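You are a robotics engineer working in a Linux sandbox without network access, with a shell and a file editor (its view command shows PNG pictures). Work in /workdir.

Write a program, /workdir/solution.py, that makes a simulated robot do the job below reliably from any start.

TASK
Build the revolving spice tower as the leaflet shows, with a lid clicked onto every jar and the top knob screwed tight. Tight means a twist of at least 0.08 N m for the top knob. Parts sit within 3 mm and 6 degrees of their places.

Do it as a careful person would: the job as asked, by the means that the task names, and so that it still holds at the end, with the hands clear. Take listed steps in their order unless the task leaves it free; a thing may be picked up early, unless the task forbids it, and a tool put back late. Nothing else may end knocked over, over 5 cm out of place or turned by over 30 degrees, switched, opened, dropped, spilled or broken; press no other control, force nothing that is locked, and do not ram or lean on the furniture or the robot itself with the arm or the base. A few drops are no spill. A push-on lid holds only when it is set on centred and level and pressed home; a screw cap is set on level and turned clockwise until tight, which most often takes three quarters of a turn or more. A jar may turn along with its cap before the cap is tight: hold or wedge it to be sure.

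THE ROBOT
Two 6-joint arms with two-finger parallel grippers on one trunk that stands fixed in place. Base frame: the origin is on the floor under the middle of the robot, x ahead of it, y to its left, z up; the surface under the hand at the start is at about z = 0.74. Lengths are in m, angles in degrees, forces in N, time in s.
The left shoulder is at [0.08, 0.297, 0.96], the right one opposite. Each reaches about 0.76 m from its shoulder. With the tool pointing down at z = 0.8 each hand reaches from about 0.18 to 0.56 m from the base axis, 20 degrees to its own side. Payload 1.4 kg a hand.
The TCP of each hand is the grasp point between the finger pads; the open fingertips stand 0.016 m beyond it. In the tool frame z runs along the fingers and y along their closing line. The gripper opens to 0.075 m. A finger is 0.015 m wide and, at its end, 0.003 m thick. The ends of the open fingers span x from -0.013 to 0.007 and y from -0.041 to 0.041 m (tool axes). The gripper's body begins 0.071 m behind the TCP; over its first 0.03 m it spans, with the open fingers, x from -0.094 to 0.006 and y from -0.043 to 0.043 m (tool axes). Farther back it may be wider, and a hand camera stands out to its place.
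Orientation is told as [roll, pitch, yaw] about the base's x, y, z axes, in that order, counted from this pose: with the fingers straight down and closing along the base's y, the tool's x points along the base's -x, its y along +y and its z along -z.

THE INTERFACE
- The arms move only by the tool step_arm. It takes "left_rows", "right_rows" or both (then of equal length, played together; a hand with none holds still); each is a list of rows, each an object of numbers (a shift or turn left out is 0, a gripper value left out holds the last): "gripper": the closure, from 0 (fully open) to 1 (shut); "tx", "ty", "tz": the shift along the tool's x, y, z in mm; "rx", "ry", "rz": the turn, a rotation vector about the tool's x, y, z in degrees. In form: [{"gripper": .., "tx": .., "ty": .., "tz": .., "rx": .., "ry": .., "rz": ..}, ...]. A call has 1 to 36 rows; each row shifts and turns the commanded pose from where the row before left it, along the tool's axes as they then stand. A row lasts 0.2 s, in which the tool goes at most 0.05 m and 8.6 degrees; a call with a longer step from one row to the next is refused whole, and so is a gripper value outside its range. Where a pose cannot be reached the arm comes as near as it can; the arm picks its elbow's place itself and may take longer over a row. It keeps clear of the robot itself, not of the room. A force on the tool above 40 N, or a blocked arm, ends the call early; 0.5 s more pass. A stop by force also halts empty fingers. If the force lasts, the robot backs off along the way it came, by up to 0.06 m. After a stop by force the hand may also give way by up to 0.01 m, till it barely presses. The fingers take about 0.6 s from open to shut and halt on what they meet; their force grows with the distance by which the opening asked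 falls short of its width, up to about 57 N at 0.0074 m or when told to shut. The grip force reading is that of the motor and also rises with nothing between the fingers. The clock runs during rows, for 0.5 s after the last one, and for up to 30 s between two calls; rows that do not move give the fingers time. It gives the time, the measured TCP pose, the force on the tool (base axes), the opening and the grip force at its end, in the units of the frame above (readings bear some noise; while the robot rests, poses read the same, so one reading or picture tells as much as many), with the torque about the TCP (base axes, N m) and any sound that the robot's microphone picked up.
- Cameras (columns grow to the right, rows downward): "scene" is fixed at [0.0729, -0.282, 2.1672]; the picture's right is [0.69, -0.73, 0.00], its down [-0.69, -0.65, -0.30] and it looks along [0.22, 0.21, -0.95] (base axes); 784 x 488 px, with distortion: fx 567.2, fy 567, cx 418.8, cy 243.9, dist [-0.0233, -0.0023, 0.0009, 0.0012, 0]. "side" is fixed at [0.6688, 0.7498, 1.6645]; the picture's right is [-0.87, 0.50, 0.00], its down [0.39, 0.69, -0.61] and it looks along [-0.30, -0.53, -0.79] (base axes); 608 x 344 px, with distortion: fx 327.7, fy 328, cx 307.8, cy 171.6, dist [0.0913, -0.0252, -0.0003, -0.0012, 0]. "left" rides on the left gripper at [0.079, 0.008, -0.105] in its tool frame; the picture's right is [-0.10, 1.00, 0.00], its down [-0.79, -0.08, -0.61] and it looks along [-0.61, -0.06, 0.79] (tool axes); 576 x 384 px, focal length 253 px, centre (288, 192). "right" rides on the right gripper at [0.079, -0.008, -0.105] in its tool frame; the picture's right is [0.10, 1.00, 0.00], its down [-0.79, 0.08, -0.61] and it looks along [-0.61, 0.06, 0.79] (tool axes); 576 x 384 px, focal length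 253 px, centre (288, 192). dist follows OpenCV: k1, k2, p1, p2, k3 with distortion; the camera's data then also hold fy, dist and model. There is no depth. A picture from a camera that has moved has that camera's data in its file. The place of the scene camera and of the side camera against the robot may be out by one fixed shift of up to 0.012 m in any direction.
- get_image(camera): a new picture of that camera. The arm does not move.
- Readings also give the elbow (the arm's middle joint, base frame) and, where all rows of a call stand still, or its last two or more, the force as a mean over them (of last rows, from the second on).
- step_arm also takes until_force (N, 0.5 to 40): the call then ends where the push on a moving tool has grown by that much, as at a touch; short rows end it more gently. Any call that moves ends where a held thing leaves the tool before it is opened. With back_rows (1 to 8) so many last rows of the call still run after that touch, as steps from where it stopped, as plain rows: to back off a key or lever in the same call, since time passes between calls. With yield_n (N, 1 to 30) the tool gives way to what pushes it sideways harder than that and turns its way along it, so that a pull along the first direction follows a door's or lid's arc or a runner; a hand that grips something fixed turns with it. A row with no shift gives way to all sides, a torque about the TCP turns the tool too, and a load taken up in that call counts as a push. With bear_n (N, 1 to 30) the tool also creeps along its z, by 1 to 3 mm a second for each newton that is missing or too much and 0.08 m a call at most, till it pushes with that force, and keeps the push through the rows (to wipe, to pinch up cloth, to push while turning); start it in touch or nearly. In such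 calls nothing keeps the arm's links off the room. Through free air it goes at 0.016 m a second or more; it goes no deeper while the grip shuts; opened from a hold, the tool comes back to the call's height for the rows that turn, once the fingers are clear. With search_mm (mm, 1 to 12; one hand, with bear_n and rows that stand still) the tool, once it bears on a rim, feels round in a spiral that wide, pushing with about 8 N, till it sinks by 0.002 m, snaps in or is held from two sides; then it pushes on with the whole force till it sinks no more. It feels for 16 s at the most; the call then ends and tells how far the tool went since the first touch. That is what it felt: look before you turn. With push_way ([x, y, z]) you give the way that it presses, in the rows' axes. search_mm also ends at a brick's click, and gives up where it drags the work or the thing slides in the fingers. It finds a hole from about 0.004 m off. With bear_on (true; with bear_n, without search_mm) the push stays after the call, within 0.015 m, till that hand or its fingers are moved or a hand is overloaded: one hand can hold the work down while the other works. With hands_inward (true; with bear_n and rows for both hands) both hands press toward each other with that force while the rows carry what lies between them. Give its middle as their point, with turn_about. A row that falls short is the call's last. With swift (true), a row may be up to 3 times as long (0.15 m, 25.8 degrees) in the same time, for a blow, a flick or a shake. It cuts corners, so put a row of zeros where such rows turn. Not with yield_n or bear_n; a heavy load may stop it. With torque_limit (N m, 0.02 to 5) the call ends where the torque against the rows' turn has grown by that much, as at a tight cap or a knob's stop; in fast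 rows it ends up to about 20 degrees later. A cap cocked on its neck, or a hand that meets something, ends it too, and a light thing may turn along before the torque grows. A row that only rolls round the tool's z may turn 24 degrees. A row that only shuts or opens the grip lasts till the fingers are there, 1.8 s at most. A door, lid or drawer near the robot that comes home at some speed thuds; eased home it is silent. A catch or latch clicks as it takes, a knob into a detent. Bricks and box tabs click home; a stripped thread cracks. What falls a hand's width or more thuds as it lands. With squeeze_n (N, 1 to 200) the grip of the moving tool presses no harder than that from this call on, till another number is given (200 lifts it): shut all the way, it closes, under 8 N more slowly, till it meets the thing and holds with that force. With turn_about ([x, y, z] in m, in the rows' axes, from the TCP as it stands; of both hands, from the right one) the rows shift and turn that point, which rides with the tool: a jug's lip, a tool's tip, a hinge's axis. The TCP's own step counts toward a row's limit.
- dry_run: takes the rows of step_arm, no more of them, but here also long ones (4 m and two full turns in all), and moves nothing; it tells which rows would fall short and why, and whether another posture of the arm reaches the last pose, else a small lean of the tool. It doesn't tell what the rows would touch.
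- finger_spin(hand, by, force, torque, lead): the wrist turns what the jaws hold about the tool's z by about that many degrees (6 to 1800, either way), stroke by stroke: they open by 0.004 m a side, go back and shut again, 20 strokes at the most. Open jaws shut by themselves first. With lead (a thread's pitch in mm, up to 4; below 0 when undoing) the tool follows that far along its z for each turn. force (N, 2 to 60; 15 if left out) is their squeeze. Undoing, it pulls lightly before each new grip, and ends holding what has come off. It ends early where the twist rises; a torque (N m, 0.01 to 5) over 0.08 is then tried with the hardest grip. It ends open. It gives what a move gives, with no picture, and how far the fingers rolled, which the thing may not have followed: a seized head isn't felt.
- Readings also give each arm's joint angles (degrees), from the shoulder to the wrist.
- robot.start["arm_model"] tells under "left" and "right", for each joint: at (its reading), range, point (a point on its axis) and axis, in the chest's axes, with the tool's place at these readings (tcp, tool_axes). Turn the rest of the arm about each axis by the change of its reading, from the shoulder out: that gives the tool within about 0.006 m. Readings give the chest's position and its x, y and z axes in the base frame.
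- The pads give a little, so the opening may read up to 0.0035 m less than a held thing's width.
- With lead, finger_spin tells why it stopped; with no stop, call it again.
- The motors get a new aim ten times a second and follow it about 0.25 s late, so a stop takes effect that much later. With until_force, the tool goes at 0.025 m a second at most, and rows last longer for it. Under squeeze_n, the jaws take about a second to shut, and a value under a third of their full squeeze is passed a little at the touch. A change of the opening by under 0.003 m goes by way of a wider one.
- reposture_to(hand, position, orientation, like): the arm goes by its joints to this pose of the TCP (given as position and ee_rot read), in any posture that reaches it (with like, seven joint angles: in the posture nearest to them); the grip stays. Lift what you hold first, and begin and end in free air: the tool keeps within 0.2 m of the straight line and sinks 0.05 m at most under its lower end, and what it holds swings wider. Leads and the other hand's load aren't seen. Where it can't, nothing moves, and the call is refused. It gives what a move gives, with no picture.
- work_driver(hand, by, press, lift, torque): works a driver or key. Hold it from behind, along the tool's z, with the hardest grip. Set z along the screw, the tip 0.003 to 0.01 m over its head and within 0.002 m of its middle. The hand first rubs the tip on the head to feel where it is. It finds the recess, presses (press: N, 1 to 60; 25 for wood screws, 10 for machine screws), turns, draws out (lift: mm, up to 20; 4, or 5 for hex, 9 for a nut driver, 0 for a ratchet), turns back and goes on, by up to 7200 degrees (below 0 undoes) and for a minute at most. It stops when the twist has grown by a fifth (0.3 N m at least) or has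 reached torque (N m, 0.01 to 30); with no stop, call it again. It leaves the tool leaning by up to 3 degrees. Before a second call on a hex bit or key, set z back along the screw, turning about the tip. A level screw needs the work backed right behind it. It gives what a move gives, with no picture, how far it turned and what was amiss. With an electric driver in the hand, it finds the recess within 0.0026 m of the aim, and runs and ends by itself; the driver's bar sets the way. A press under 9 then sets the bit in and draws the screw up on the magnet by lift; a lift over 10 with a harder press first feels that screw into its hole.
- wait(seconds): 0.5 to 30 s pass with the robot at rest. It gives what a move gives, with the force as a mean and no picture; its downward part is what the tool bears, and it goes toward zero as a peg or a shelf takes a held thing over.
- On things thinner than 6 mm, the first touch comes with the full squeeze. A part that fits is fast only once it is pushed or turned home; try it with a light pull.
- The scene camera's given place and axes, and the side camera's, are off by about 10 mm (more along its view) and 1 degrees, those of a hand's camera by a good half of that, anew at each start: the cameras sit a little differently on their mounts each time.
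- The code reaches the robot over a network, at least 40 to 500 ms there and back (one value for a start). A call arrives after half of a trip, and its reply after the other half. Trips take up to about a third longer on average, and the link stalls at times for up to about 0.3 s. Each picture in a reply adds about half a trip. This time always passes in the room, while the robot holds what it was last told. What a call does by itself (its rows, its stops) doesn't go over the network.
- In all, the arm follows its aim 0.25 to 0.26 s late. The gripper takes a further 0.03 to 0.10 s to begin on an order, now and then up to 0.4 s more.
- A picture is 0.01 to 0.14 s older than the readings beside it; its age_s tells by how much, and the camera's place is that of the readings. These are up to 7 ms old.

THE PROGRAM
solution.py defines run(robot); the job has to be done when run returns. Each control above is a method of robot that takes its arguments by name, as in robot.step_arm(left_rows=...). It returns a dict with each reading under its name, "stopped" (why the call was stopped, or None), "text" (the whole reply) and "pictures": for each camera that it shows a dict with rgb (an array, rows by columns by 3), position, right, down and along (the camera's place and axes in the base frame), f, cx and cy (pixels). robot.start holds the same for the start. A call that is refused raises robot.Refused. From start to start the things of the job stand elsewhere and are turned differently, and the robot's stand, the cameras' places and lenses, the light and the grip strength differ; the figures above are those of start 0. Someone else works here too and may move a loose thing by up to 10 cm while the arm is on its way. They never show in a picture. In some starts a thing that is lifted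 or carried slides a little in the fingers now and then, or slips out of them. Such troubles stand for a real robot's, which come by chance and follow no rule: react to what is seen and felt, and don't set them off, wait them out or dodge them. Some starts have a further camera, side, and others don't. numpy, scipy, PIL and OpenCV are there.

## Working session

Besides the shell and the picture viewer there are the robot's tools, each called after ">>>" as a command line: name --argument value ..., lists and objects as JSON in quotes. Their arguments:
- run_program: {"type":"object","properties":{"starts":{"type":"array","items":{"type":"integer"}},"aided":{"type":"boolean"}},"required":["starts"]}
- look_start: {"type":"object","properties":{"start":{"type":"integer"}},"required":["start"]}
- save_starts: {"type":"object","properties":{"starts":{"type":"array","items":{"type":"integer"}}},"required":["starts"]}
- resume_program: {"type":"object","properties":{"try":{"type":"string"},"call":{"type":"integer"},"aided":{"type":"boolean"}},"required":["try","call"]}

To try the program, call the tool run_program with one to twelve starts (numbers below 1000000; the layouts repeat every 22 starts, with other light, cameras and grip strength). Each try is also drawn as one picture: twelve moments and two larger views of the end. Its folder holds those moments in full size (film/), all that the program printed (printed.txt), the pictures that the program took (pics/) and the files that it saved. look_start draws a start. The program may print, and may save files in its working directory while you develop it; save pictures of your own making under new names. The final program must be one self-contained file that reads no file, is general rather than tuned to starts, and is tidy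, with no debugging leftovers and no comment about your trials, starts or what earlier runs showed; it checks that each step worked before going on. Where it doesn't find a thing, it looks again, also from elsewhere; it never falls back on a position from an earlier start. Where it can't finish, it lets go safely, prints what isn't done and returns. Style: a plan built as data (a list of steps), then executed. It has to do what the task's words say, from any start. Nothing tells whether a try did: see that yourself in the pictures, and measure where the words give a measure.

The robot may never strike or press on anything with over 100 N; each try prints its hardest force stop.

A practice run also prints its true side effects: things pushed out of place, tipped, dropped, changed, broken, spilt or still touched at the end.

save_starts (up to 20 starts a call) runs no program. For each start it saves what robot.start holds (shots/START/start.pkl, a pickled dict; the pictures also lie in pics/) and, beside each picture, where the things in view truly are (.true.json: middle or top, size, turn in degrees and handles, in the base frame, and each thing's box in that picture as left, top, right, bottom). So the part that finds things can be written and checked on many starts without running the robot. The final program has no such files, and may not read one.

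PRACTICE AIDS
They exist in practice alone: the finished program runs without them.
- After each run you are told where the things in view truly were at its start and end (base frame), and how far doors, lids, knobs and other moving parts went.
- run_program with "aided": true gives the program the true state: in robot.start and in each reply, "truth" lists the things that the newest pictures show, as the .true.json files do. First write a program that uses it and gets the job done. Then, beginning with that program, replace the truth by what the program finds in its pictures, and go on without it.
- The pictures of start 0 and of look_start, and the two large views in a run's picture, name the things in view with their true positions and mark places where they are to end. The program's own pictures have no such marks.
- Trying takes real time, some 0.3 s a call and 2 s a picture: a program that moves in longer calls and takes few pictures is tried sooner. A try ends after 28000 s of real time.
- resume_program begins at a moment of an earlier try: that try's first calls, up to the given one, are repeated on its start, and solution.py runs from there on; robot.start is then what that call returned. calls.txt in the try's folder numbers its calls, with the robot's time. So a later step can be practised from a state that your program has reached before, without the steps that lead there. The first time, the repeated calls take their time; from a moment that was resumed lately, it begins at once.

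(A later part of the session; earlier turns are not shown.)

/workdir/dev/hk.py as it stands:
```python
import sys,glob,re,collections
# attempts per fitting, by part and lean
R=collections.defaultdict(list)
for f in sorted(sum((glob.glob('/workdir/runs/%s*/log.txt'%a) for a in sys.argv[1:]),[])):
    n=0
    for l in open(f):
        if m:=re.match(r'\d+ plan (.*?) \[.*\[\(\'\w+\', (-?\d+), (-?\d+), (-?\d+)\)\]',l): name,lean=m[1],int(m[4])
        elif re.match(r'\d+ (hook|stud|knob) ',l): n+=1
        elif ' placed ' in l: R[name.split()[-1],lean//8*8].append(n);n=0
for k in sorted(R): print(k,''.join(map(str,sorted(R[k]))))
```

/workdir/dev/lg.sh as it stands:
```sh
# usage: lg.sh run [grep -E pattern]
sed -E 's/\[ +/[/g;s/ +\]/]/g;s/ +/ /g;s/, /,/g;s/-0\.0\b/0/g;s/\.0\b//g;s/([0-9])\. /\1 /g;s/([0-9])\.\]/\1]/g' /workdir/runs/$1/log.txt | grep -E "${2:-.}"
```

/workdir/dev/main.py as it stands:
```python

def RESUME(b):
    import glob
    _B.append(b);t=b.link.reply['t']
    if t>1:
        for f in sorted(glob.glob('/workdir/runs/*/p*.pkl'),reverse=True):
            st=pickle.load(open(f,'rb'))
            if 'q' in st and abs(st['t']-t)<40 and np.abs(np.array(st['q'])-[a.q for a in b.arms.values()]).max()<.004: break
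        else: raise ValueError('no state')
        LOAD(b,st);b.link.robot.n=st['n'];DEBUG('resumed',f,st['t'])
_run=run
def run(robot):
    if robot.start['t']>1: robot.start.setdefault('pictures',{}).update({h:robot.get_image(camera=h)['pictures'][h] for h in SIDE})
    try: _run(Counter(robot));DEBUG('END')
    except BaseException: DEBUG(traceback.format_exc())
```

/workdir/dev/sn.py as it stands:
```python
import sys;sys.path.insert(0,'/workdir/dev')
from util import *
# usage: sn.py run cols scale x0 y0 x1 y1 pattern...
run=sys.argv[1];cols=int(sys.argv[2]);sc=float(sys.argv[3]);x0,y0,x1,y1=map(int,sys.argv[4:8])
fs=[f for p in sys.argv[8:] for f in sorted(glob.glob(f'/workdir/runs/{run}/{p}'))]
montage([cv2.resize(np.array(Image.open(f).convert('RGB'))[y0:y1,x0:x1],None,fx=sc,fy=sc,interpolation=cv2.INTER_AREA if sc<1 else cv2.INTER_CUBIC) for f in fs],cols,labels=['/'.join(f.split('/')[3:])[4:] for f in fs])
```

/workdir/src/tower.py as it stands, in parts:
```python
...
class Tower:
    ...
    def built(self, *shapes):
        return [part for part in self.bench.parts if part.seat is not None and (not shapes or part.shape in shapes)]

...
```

```bash
cd /workdir; bash dev/lg.sh 022_start101 | awk '$1>1180' | grep -E "touch|hooked|descend|search 4" | cut -c1-150 | head -30; ls runs/022_start101/s1[2-9]* | xargs -n1 basename | tr '\n' ' '
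```

```text
1211 descend [[-1,4.4,-2.9],[-1.4,3,-5.2],[4.9,0.2,11.2],[1.4,2,4.5]]
1213 hooked [0.44 27.14 -7.66] [-2.4,-1.1,3]
1218 hooked [-11.23 -34.96 -5.18] [-5.7,-0.7,0.8]
1239 search 4 [('yellow lid',[0.707,-0.004,0.74],[0,0,1])] []
1239 touch yellow lid right [25 89 31 2 79 -47] [12.5 24.88 2.72] 64 [8.48 -64.44 0]
1259 descend [[0,-2.7,4.9],[-0.6,-0.3,2.9]]
1261 hooked [10.46 24.26 -2.25] [-0.9,0.3,2.5]
1266 hooked [-11.3 -23.95 -8.08] [5.1,3.8,-1]
1288 search 4 [('yellow lid',[0.731,-0.031,0.74],[0,0,1])] []
1288 touch yellow lid right [23 91 30 -1 103 70] [7.59 20.86 2.11] 66 [8.48 -64.44 0]
1311 descend [[3.6,-1.9,3.2],[5.5,1.4,8.8],[2.6,-1.1,5.5],[2.7,4.4,13.4]]
1312 TROUBLE something is in the way of the right hand ['fetch','draw_near','touch','descend']
1312 touch yellow lid right [24 94 21 7 84 -44] [4.35 26.86 2.72] 64 [16.82 -62.79 0]
1325 descend [[0.3,-0.1,1.6]]
1327 hooked [-6.83 26.99 -23.86] [-2,-2.5,2]
1332 hooked [-9.81 -34.31 -3.13] [-3.6,-1,1.4]
1353 search 4 [('yellow lid',[0.735,-0.032,0.74],[0,0,1])] []
1353 touch yellow lid right [23 96 27 -7 103 84] [13.18 21.31 1.18] 70 [-8.48 -64.44 0]
1379 descend [[3.4,-0.7,3.7],[2.4,0.2,7.9],[1.8,-2.3,-5.7],[2.8,0.1,1.5]]
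1381 hooked [12.03 20.56 0.66] [-1.5,-0.1,1.4]
1386 hooked [-20.3 -26.43 -6.32] [4.8,2.5,-1.9]
1407 search 4 [('yellow lid',[0.738,-0.003,0.74],[0,0,1])] []
1407 touch yellow lid right [28 98 24 -4 87 -87] [-1.05 27.05 -0.22] 68 [10 -17.32 0]
1430 descend [[0.4,3.2,-11.4],[-0.4,-1.2,1.9]]
1432 hooked [-6.97 27.05 -10.97] [-7.1,-3.8,3.6]
1435 hooked [-9.97 8.55 -34.74] [2.3,2.1,-2.1]
1457 search 4 [('yellow lid',[0.744,-0.006,0.74],[0,0,1])] []
1457 TROUBLE the yellow lid is out of reach ['fetch','draw_near','touch']
1457 TROUBLE the yellow lid is out of reach ['fetch','draw_near','touch']
1457 TROUBLE the yellow lid is out of reach ['fetch','draw_near','touch']
s1213_drag.jpg s1218_drag.jpg s1261_drag.jpg s1266_drag.jpg s1327_drag.jpg s1332_drag.jpg s1381_drag.jpg s1386_drag.jpg s1432_drag.jpg s1435_drag.jpg 
```

```bash
cd /workdir; python dev/sn.py 022_start94 2 0.8 300 100 900 600 s1306* s1330* s1358* s1406*; cp dev/v.png dev/v1.png; python dev/sn.py 022_start101 3 0.4 0 0 1152 768 s1213* s1218* s1261* s1266* s1327* s1435*
```

```text
(no output)
```

View /workdir/dev/v1.png

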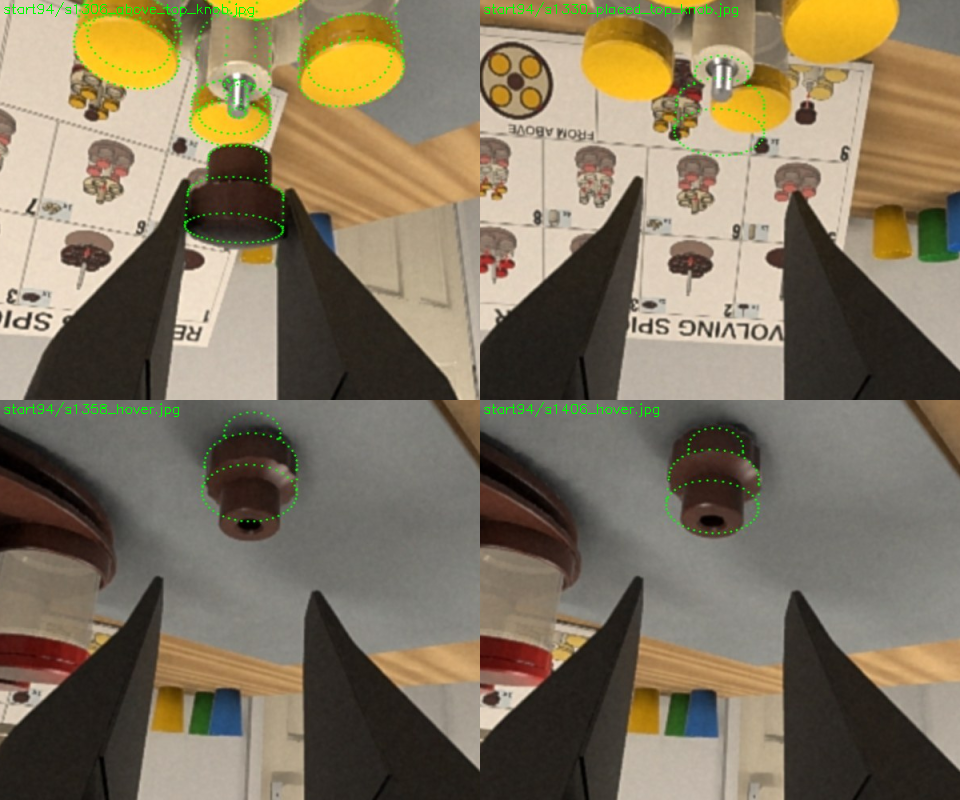

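View /workdir/dev/v.png

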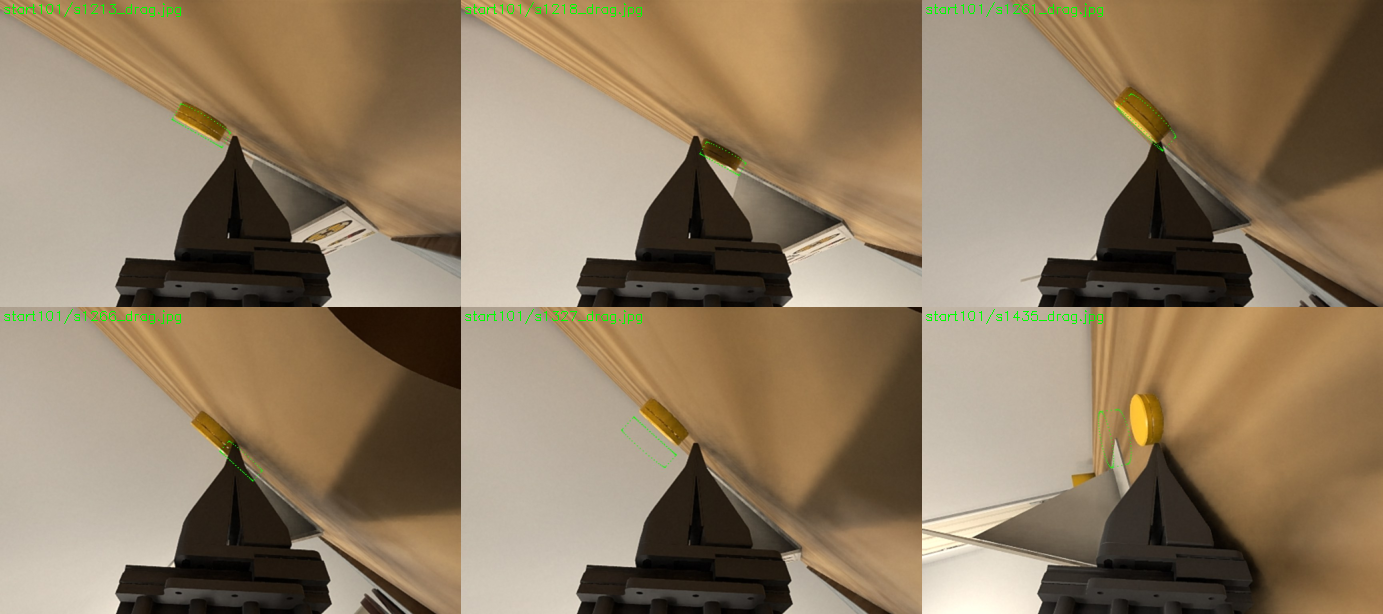

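```bash
cd /workdir; python dev/sn.py 022_start102 2 1.4 380 180 780 480 s*drag*; for r in 022_start90 022_start93 022_start94 022_start95 019_start45 019_start47 019_start54; do echo $r $(bash dev/lg.sh $r | grep -B1 -E " knob -?[0-9]+ \[" | cut -d' ' -f2- | tr '\n' ';') $(bash dev/lg.sh $r "placed top" | head -1); done; bash dev/lg.sh 022_start93 "stroke" | cut -d' ' -f3- | tr '\n' ';'
```

```text
022_start90 descend [[0,0.4,-2.2]];knob -1 [0.4 1.6 10.9] 1.953;--;descend [[-0.3,0.9,-2.1]];knob -3 [0.4 1 8] 4.351;--;descend [[0.2,-0.1,-0.7]];knob 1 [5 2.7 6.9] 2.667; 1590 placed top knob 0.702 True
022_start93 descend [[-1.6,-2.5,0.8],[-0.9,-2.1,-1.9],[-1.5,-0.3,0.6],[-0.3,0.5,-1.2]];knob -1 [2.1 -0.1 10.4] 3.674;--;descend [[-0.8,0.6,-0.2]];knob -3 [-1.6 -0.1 10.7] 4.492;--;descend [[-1.4,-0.5,-0.5]];knob 1 [2.1 -1.2 5.9] 0.412; 1147 placed top knob 0.765 True
022_start94 descend [[0.4,-0.1,0.9]];knob -1 [0.5 -0.3 10.5] 5.012;--;descend [[0.2,0.6,-1.6]];knob -3 [-0.8 2.1 8.6] 2.955; 1330 placed top knob 0.148 True
022_start95 descend [[-1,-1,-1.5]];knob -1 [-0.1 0.9 11.1] 4.977;--;descend [[-0.5,-1.6,-0.7],[-0.1,-0.5,-0.3]];knob -3 [-2 0.7 11.4] 3.846;--;descend [[-0.7,-0.9,0.5]];knob 1 [2.5 -1.2 6.8] 2.4; 1257 placed top knob 0.619 True
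019_start45 descend [[-0.1,0.9,-1.1]];knob -1 [3.2 1 6.4] 1.117; 1603 placed top knob 0.22 [0.6 1.7 1.5]
019_start47 descend [[0.6,1.7,1],[-0.6,-0.8,-0.7]];knob -1 [1.9 -1.5 9.9] 3.437;--;descend [[0.1,0.5,-0.9]];knob -3 [-0.7 1.6 9.6] 2.23;--;descend [[0.7,0,1.2]];knob 1 [3.4 -0.3 8.3] 2.236; 1452 placed top knob 0.208 [2 3.3 -3.5]
019_start54 descend [[0.2,-0.6,-1.5]];knob -1 [2.4 1.1 5] 1.102; 1232 placed top knob 0.652 [7.4 -7.7 -7]
0 True -0.05;1 True 0.03;2 True 0.04;3 True 0.02;4 True 0.03;5 True 0;6 True -0.02;7 True -0.04;8 True 0.02;9 True 0;10 True -0.02;11 True 0.05;12 True 0.03;13 True 0.07;14 True -0.01;15 True 0.01;16 True 0.02;17 True 0.05;18 True -0.02;19 True 0;20 True 0.04;21 True 0.03;22 True -0.01;23 True 0.01;0 True 0.01;1 True 0.01;
```

View /workdir/dev/v.png

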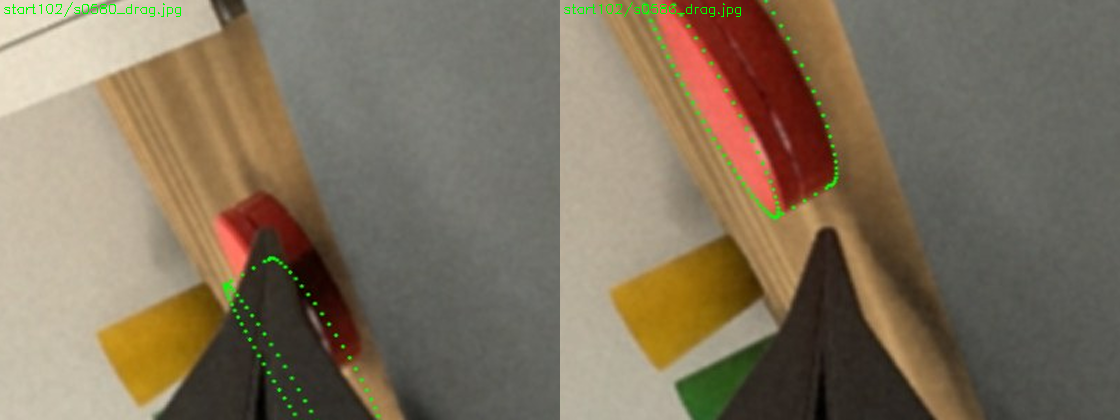

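```bash
cd /workdir
bash dev/lg.sh 022_start101 | awk '$1>820 && $1<1030' | grep -vE "===|descend" | cut -c1-120; python dev/hk.py 022; python dev/sn.py '022_start*' 4 0.36 100 0 1052 640 s*_tower.jpg
```

```text
825 held 0.611 [0.8 0.2 0] err [1 1 -2] 12/12
825 tower 0.588 [2.7 -2 0 -0.1]
834 hook 0.93 [6.7 -0.1 7.5] [-1.7 -1 -0.3] -> [-2.5 -0.4 -5.9]
836 down [-1.5 -0.3 0.2]
840 tower 0.451 [-2.7 1.4 -0.3 2.3]
840 placed small jar 0.238 True
857 search 4 [] []
857 plan small jar [0.25 -0.08 0.74] [-0.31 -0.01 0.95] 5.436 [('left',48,32,48)]
857 revolve left 88.152 88.152 30
866 tower 0.601 [0.9 0.3 1 -0.3]
876 swept [-0.2 2.2 -0.4]
880 tower 0.61 [-0 0.9 -1 -3.3]
880 plan small jar [0.25 -0.08 0.74] [-0.31 -0.01 0.95] 4.445 [('left',48,32,48)]
893 hover small jar 0.558 [1.3 -0.8 0.1]
898 grip 34.8 36
900 held 0.782 [1.2 0.7 0.1] err [-1 1 1] 18/19
909 held 0.669 [9.4 1.5 0.1] err [-7 -0 -4] 13/12
909 TROUBLE the small jar has slid in the fingers ['__init__','look']
912 held 0.676 [0.3 0 0.1] err [-7 -0 -4] 13/12
912 tower 0.571 [-0.2 0.1 0.8 0]
922 hook 1.13 [5.6 -1.6 7.4] [4.4 -0.6 5.6] [2.6 0.2 5.5] -> [4.3 1 0.9]
926 held 0.573 [0.1 0.1 0.1] err [-8 -1 -1] 2/1
926 tower 0.629 [0.7 0.5 -0.4 -3]
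934 hook 1.14 [6.7 -0.8 8.2] [5.1 -0.1 6.3] [4.3 1 6.5] no catch
937 held 0.643 [-0.3 -0.1 0] err [-7 -1 -3] 13/12
937 tower 0.487 [-1 0.9 -0.1 -3.3]
947 hook 1.14 [2.8 0 7.5] [1.1 0.5 5.6] [1 0.7 5.6] -> [3.7 2.8 2]
950 held 0.602 [0.1 -0 0] err [-8 -0 -1] 2/1
950 tower 0.584 [1.3 -2.2 0.2 1.4]
961 hook 1.13 [8.8 0.6 8.5] [6.4 0.1 4.6] [6.1 1.8 4.7] -> [7.7 1 -1]
964 held 0.602 [-0.5 -0 0] err [-8 -1 -2] 2/1
964 tower 0.57 [-0.5 1.3 0.2 -0.1]
975 hook 1.14 [4.8 1 6.3] [4.5 0.5 5.8] [4 2.1 5.8] -> [6.5 1.1 -0.1]
978 TROUBLE the small jar does not go into its place ['insert','attempts']
984 held 0.668 [0.2 0 0] err [-9 1 0] 1/1
992 hover small jar 0.421 [-7.1 -2.4 -2.2]
992 plan small jar [0.45 -0.02 0.75] [-0 -0 1] 2.705 [('left',24,24,24)]
997 hover small jar 0.746 [-0.5 1.3 -0.1]
1001 grip 34.8 36
1003 held 0.719 [-1 1.3 -0] err [0 0 1] 0/0
1010 held 0.564 [0.3 -0.5 -0] err [0 0 -1] 12/12
1010 tower 0.637 [0.6 -1.2 -0.5 -1.2]
1018 hook 0.45 [5.6 1.4 4] [-0.1 -0.8 0.8] -> [0.3 0.9 -5.5]
1020 down [1.3 1.3 -0.9]
1024 tower 0.559 [-1 1.1 -0.1 -0.8]
1024 placed small jar 0.741 True
1024 plan yellow lid [0.39 -0.15 0.74] [-0.02 -0.27 0.96] 3.084 [('left',48,33,48)]
('carousel', 24) 1
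('carousel', 32) 111
('carousel', 40) 11
('carousel', 48) 11
('carousel', 56) 11
('carousel', 64) 5
('jar', 0) 1
('jar', 24) 11111126
('jar', 32) 111111111112
('jar', 40) 111111111111111124
('jar', 48) 11112
('knob', 32) 2
('knob', 40) 0333
('lid', 16) 1
('lid', 40) 1111111111111111111111111
('lid', 48) 1111111111111111
('tube', 40) 111
('tube', 48) 1
('tube', 56) 1
```

View /workdir/dev/v.png

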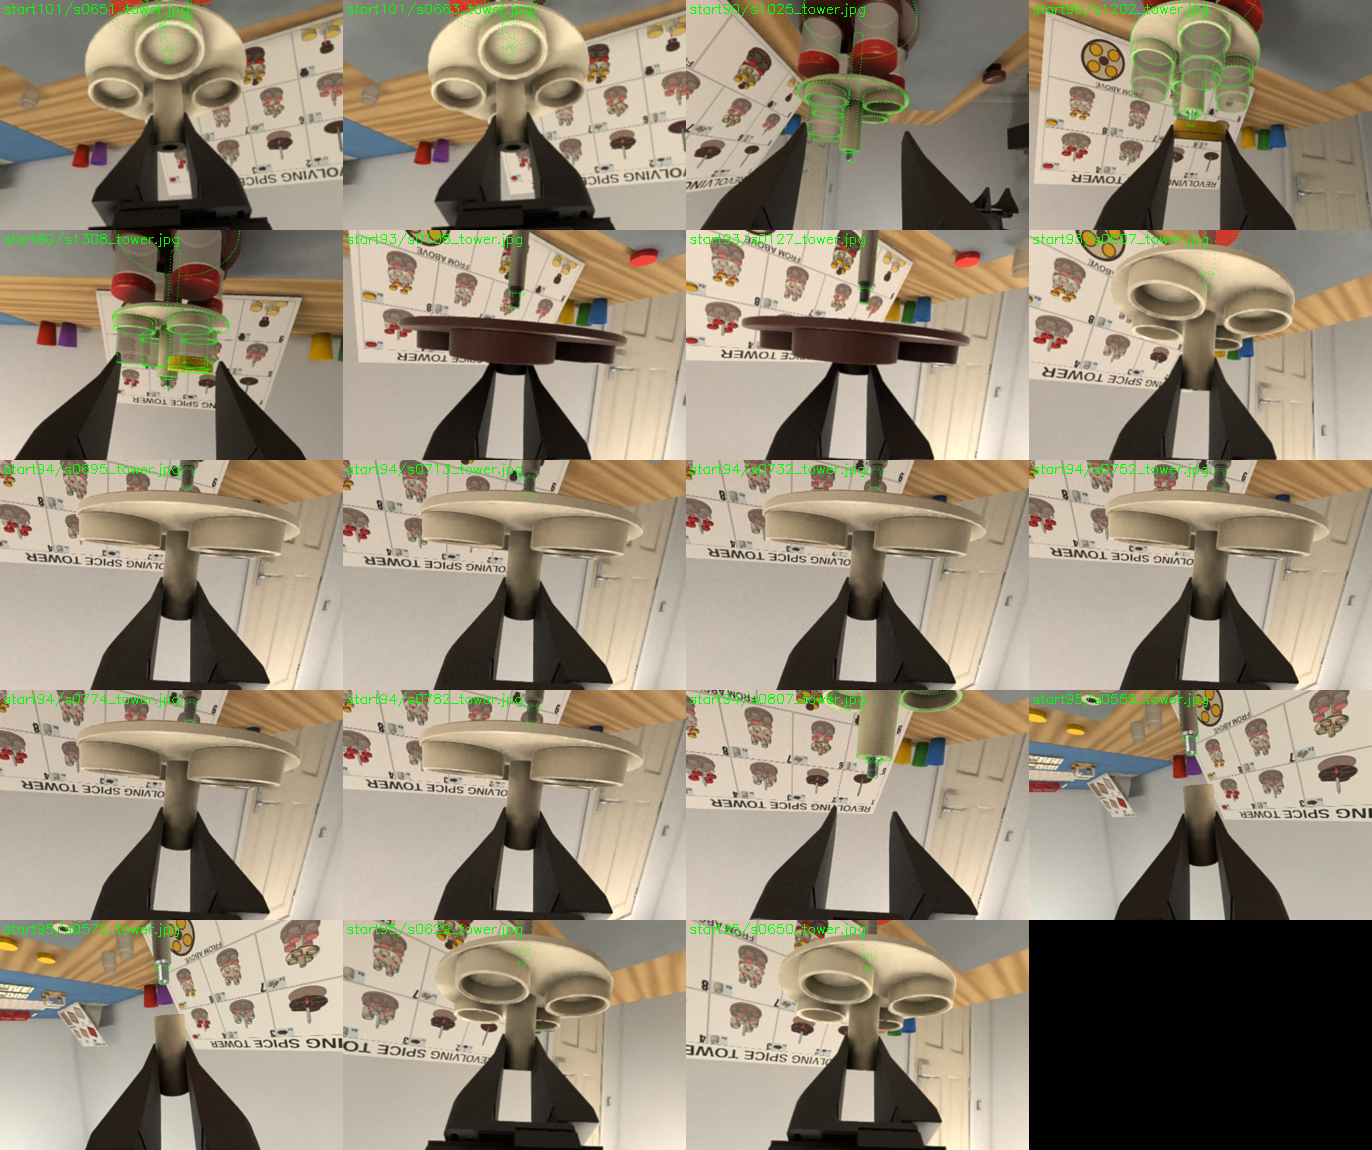

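```bash
cd /workdir; wc -l src/*.py dev/dbg.py dev/main.py; cat src/job.py
```

```text
   247 src/arm.py
   206 src/bench.py
   106 src/calibration.py
   255 src/finder.py
   188 src/grasps.py
   193 src/handling.py
   327 src/job.py
   173 src/kin.py
    85 src/shapes.py
   130 src/space.py
   250 src/survey.py
   166 src/tower.py
   192 src/vision.py
    61 dev/dbg.py
    15 dev/main.py
  2594 total

# ---------------------------------------------------------------- fitting parts together

HOOK_TILT, HOOK_AHEAD = math.radians(12), 0.006
FIRST_TURN = math.radians(25)
TIGHT, MOMENT_DOUBT = 0.08, 0.15


class Fitting:
    """A held part above its seat. Places are told from the seat: ahead of the hand, to its left, and up."""

    def __init__(self, tower, arm, way):
        self.tower, self.bench, self.arm, self.part = tower, tower.bench, arm, arm.held
        self.seat, stop = berth(tower, arm, self.part, way, present_grasp(arm), False)
        self.reach, self.clear = stop.reach(), way[-1][0][2]
        if self.reach is None:
            put_aside(self.bench, arm)
            raise Trouble(f"the {self.part.shape.name} cannot be built in as it is held")
        self.frame = inverse(tower.foot.T) @ self.reach.place
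        self.bench.go(arm, arm.joints(self.reach.above))
        self.bench.link.sounds.clear()
        self.look()

    def look(self):
        view = self.bench.see_held(self.arm)
        if np.linalg.norm(difference(present_grasp(self.arm)[0].T, self.reach.grasp.T) * (1, 1, 1, 0.06, 0.06, 0.06)) > 0.006:
            raise Trouble(f"the {self.part.shape.name} has slid in the fingers")
        self.tower.confirm(view)
        SNAP(view, [self.tower.foot, *self.tower.riders, self.part], "above " + self.part.shape.name)

    def tool(self, ahead=0.0, up=0.0, tilt=0.0, spin=0.0):
        change = pose(rot_z(spin) @ rot_y(-tilt), (ahead, 0, up))
        return self.tower.foot.T @ self.frame @ change @ present_grasp(self.arm)[0].T

    @property
    def axes(self):
        return (self.tower.foot.T @ self.frame)[:3, :3]

    @property
    def point(self):
        return apply(self.arm.T, self.arm.hold[:3, 3])

    @property
    def place(self):
        return apply(inverse(self.tower.foot.T @ self.frame), self.point)

    def withdraw(self):
        self.arm.bear()
        self.arm.feel(self.arm.T, shifted(self.arm.T, UP * max(self.clear - self.place[2], 0)), 0.005)

    def attempts(self, *offsets):
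        """How far ahead to aim at each attempt; between two of them the part is lifted and looked at."""
        for count, offset in enumerate(offsets):
            if count:
                self.withdraw()
                self.look()
            yield offset * MM
        raise Trouble(f"the {self.part.shape.name} does not go into its place")

    def hook(self, offset, depth, tilt):
        """Dips the tilted part's low edge behind the rim, draws it back till it catches and so centres, and
        rights it. Tells how far it has then sunk below the rim.
        """
        arm, ahead = self.arm, HOOK_AHEAD + offset
        arm.glide(self.tool(ahead, depth + 0.022, tilt))
        slope = arm.rates(self.point)[2] @ arm.swinging(self.point, self.axes[:, 0])
        arm.descend(self.tool(ahead, depth + 0.001 + slope * HOOK_AHEAD, tilt), (0.004, 0.0025), arm.hold[:3, 3])
        log = [round(slope, 2), ((self.place - UP * depth) * 1e3).round(1)]
        for _ in range(2):
            arm.bear(arm.swinging(self.point, self.axes @ ((offset - 0.008, 0, 0) - self.place)), 5)
            log.append(((self.place - UP * depth) * 1e3).round(1))
            if self.place[0] < offset + 0.001:
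                break
        if abs(self.place[0] - offset + 0.001) > 0.0052:
            DEBUG("hook", *log, "no catch")
            return 0
        righted = self.tool(self.place[0] / 2, depth - 0.006)
        arm.follow(arm.line(arm.T, righted, 0.002), arm.swinging(self.point, -0.005 * self.axes[:, 0]))
        DEBUG("hook", *log, "->", ((self.place - UP * depth) * 1e3).round(1))
        return (depth - self.place[2]) * (np.linalg.norm(self.place[:2]) < 0.007)

    def finish(self, felt):
        """Lets go, and looks that the part has stayed in its place."""
        arm, part = self.arm, self.part
        part.fast = part.shape in JARS and self.bench.link.clicked
        try:
            let_go(self.reach)
        finally:
            self.tower.add(part, self.seat)
        view = self.bench.look(arm)
        if self.reach.above[2, 3] > arm.T[2, 3] + 0.02:
            arm.glide(self.reach.above, 0.012)
        self.tower.see(view)
        self.tower.check(part, view, felt or part.fast)


def insert(fitting):
    """Stands a jar in its pocket."""
    arm = fitting.arm
    for offset in fitting.attempts(0, 0, -2, 2, 0):
        if fitting.hook(offset, POCKET_DEPTH, HOOK_TILT) > 0.0005:
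            arm.feel(arm.T, shifted(arm.T, -UP * min(fitting.place[2] + 0.001, 0.009)), 0.0012, 0.0007)
            DEBUG("down", (fitting.place * 1e3).round(1))
            if fitting.place[2] < 0.0055:
                return


def set_on(fitting):
    """Sets a lid on its jar and presses it down."""
    for offset in fitting.attempts(-0.5, -2.5, 1.5, -4.5):
        if fitting.hook(offset, LID_DEPTH, -HOOK_TILT) > 0.0025 or fitting.bench.link.clicked:
            fitting.arm.press(fitting.point, (5, 10))
            return


def press_home(tower, lid):
    """Presses with the fingertips on the middle of a lid that has not clicked yet."""
    bench = tower.bench
    reach = touch(bench, lid, [Stop(arm, bench.space(lid), pose(None, lid.top), touches(), straight_up(lid.shape),
                                    0.6 * (arm is not bench.out)) for arm in bench.arms.values()])
    reach.arm.press(lid.top, (4, 10, 15, 20))
    lid.fast = bench.link.clicked
    reach.arm.glide(reach.above)
    if not lid.fast:
        raise Trouble(f"the {lid.shape.name} has not clicked")


def thread(fitting):
    """Slips a part over the rod and slides it down to its seat."""
    arm, seat = fitting.arm, fitting.seat[2, 3]
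    top, step = ROD_TOP - seat, ROD_SHOULDER - seat
    for offset in fitting.attempts(-1.5, -4, 1.5, -7, 4.5):
        arm.descend(fitting.tool(offset, top + 0.004), (0.002, 0.003), arm.hold[:3, 3])
        arm.feel(fitting.tool(offset, top + 0.004), fitting.tool(offset, step + 0.002), 0.003)
        log = [((fitting.place - UP * step) * 1e3).round(1)]
        for sway in (0.001, 0.0013, 0.0016, 0.002):
            ahead, left, up = fitting.place
            if not step - 0.009 < up < top - 0.002 or math.hypot(ahead - offset, left) > 0.0045:
                break
            arm.feel(fitting.tool(offset, up), fitting.tool(offset, up - 0.01), 0.0008, sway)
            log.append(((fitting.place - UP * step) * 1e3).round(1))
        DEBUG("stud", *log)
        ahead, left, up = fitting.place
        if up < step - 0.006 and math.hypot(ahead - offset, left) < 0.0045:
            break
    arm.fingers(0, 5)
    with contextlib.suppress(Trouble):
        for _ in range(10):
            arm.feel(fitting.tool(ahead / 2, up), fitting.tool(ahead / 2, max(up - 0.04, -0.002)), 0.004, 0.0008)
            before, up = up, fitting.place[2]
            if not 0.003 < up < before - 0.001:
                break
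    DEBUG("slid", _, (fitting.place * 1e3).round(1))


def start_thread(fitting):
    """Sets the knob on the stud, feels that the stud holds it from both sides, and gives it a first turn."""
    arm, top = fitting.arm, ROD_TOP - ROD_SHOULDER
    for offset in fitting.attempts(-1, -3, 1, -5, 3, -7, 5):
        arm.descend(fitting.tool(offset, top + 0.003), (0.0015, 0.003), arm.hold[:3, 3])
        for sink, sway in ((0.005, 0.001), (0.004, 0.0015), (0.004, 0.002)):
            up = fitting.place[2]
            arm.feel(fitting.tool(offset, up), fitting.tool(offset, up - sink), 0.0004, sway)
        sides = []
        for way in (1, -1):
            arm.bear(arm.swinging(fitting.point, way * 0.008 * fitting.axes[:, 1]), 4)
            sides.append(fitting.place[1])
        arm.bear()
        DEBUG("knob", offset * 1e3, (fitting.place * 1e3).round(1), np.ptp(sides) * 1e3)
        if np.ptp(sides) < 0.003 and (up := fitting.place[2]) < top - 0.001:
            break
    turn = arm.line(fitting.tool(fitting.place[0], up), fitting.tool(fitting.place[0], up, spin=-FIRST_TURN), 0.005)
    arm.follow(turn, down=2)


def knob_stroke(tower, knob):
    """The reach for as long a clockwise stroke on the knob as an arm can make."""
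    place, options = shifted(knob.T, UP * 0.002), [grasp for grasp in grasps(KNOB) if grasp.cost < 1]
    bench, stops = tower.bench, []
    for arm, half in itertools.product(bench.arms.values(), np.radians([30, 45, 60])):
        turns = [pose(rot_z(angle)) for angle in np.linspace(half, -half, 5)]
        way = [(0, T) for T in turns] + [(UP * 0.04, turns[-1])]
        stops.append(Stop(arm, bench.space(knob, tower.foot), place, options, way, 0.6 * (arm is not bench.out) - 4 * half))
    if (reach := easiest(stops)) is None:
        raise Trouble("no arm can turn the top knob")
    return reach


def tighten(tower, knob):
    """Turns the knob down stroke by stroke, with a grip so light that it slips before the foot turns along.

    Each stroke begins with a short twist in a firm grip, which tells whether the knob is tight by now.
    """
    bench, reach = tower.bench, knob_stroke(tower, knob)
    arm, expected = reach.arm, knob.place
    bench.go(arm, arm.joints(reach.above))
    arm.fingers(reach.gap)
    tower.confirm(bench.look(arm))
    first, *_, last, above = (shifted(T, knob.place - expected) for T in reach.poses)
    sweep = difference(first, last)[5]
    path = [arm.joints(turned(first, knob.place, -UP * angle)) for angle in np.linspace(0, sweep, round(sweep / 0.09))]

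    def twist(leg):
        arm.follow(leg, down=3)
        return bench.link.reply[arm.hand + "_moment"][2] - MOMENT_DOUBT

    arm.glide(last)
    for _ in range(round(8 * math.tau / sweep)):
        arm.follow(path[::-1])
        arm.fingers(0, 18)
        gripped = abs(arm.gap - reach.grasp.width) < 0.003
        knob.fast = gripped and twist(path[:2]) > TIGHT and twist(path[1:3]) > TIGHT
        if gripped and not knob.fast:
            arm.fingers(0, 4)
            arm.follow(path[2:], down=1.5)
        arm.bear()
        arm.fingers(reach.gap)
        DEBUG("stroke", _, gripped, bench.link.reply[arm.hand + "_moment"][2])
        if knob.fast or not gripped:
            break
    arm.glide(shifted(arm.T, (above - last)[:3, 3]))
    TRUTH(bench, "foot")
    if not knob.fast:
        tower.check(knob, bench.look(arm), True)
        raise Trouble("the top knob is not tight")


def over_rod(shape):
    return [(0, np.eye(4)), (UP * (ROD_TOP + 0.022 - ROD_SEATS[shape]), np.eye(4))]


def over_rim(depth, tilt):
    return [(0, np.eye(4)), (UP * depth, pose(rot_y(-tilt), (HOOK_AHEAD, 0, 0))), (UP * (depth + 0.035), pose(rot_y(-tilt)))]


# ---------------------------------------------------------------- the job

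# A step builds in every part of one shape: fit brings a held part along its way to its seat, fasten makes it fast.
Step = collections.namedtuple("Step", "text shape way fit fasten", defaults=[None])

PLAN = [
    Step("slide the large carousel onto the rod", LARGE_CAROUSEL, over_rod(LARGE_CAROUSEL), thread),
    Step("stand the large jars in it", LARGE_JAR, over_rim(POCKET_DEPTH, HOOK_TILT), insert),
    Step("click the red lids on", LARGE_LID, over_rim(LID_DEPTH, -HOOK_TILT), set_on, press_home),
    Step("slide the spacer tube onto the rod", SPACER, over_rod(SPACER), thread),
    Step("slide the small carousel onto the rod", SMALL_CAROUSEL, over_rod(SMALL_CAROUSEL), thread),
    Step("stand the small jars in it", SMALL_JAR, over_rim(POCKET_DEPTH, HOOK_TILT), insert),
    Step("click the yellow lids on", SMALL_LID, over_rim(LID_DEPTH, -HOOK_TILT), set_on, press_home),
    Step("screw the top knob tight", KNOB, [(0, pose(rot_z(-FIRST_TURN))), *over_rod(KNOB)], start_thread, tighten),
]
PATIENCE = 5


def done(tower, step):
    return sum(part.fast or not step.fasten for part in tower.built(step.shape)) == step.shape.count


def advance(tower, step):
    """Builds in one more part of a step, or makes one fast."""
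    bench = tower.bench
    if not bench.parts:
        return bench.survey()
    if not tower.built(FOOT):
        return tower.found()
    SAVE(bench, "p%02d" % len(tower.built()) + "_" * os.path.exists("p%02d.pkl" % len(tower.built())))
    for part in tower.built(step.shape):
        if step.fasten and not part.fast:
            return step.fasten(tower, part)
    fitting = Fitting(tower, bench.holder or fetch(tower, step.shape, step.way), step.way)
    try:
        step.fit(fitting)
    except Trouble:
        if holds(fitting.arm) and not bench.link.clicked:
            fitting.withdraw()
            raise
        DEBUG("TROUBLE in fit", traceback.format_exc().splitlines()[-1])
        return fitting.finish(False)
    return fitting.finish(True)


def recover(bench, afresh):
    """Gives up a part that has left the fingers and, to begin afresh, puts down one that has not."""
    arm = bench.holder
    if arm and not holds(arm):
        arm.held.T = arm.T @ arm.hold
        lose(bench, arm)
    elif arm and afresh:
        put_aside(bench, arm)


def execute(tower, step):
    """Works at a step till it is done, or till too many attempts have failed."""
    failures, in_a_row = 0, 0
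    while not done(tower, step):
        try:
            recover(tower.bench, in_a_row % 3 == 2)
            advance(tower, step)
            in_a_row = 0
        except (Trouble, ValueError) as trouble:
            DEBUG("TROUBLE", trouble, [f.name for f in traceback.extract_tb(trouble.__traceback__)][2:])
            failures, in_a_row = failures + 1, in_a_row + 1
            if in_a_row > PATIENCE or failures > 3 * PATIENCE:
                raise Trouble(trouble) from None


def stand_down(bench):
    """Puts down whatever is held and takes the hands clear of the work."""
    for _ in range(3):
        with contextlib.suppress(Trouble):
            recover(bench, True)
            bench.park()
            return


def run(robot):
    bench = Bench(robot)
    tower = Tower(bench)
    RESUME(bench)
    try:
        for step in PLAN:
            execute(tower, step)
    except Trouble as trouble:
        print(f"Stopped, since {trouble}.")
    finally:
        stand_down(bench)
    left = [step.text for step in PLAN if not done(tower, step)]
    print("Not done: " + "; ".join(left) + "." if left else "The spice tower is built.")
```

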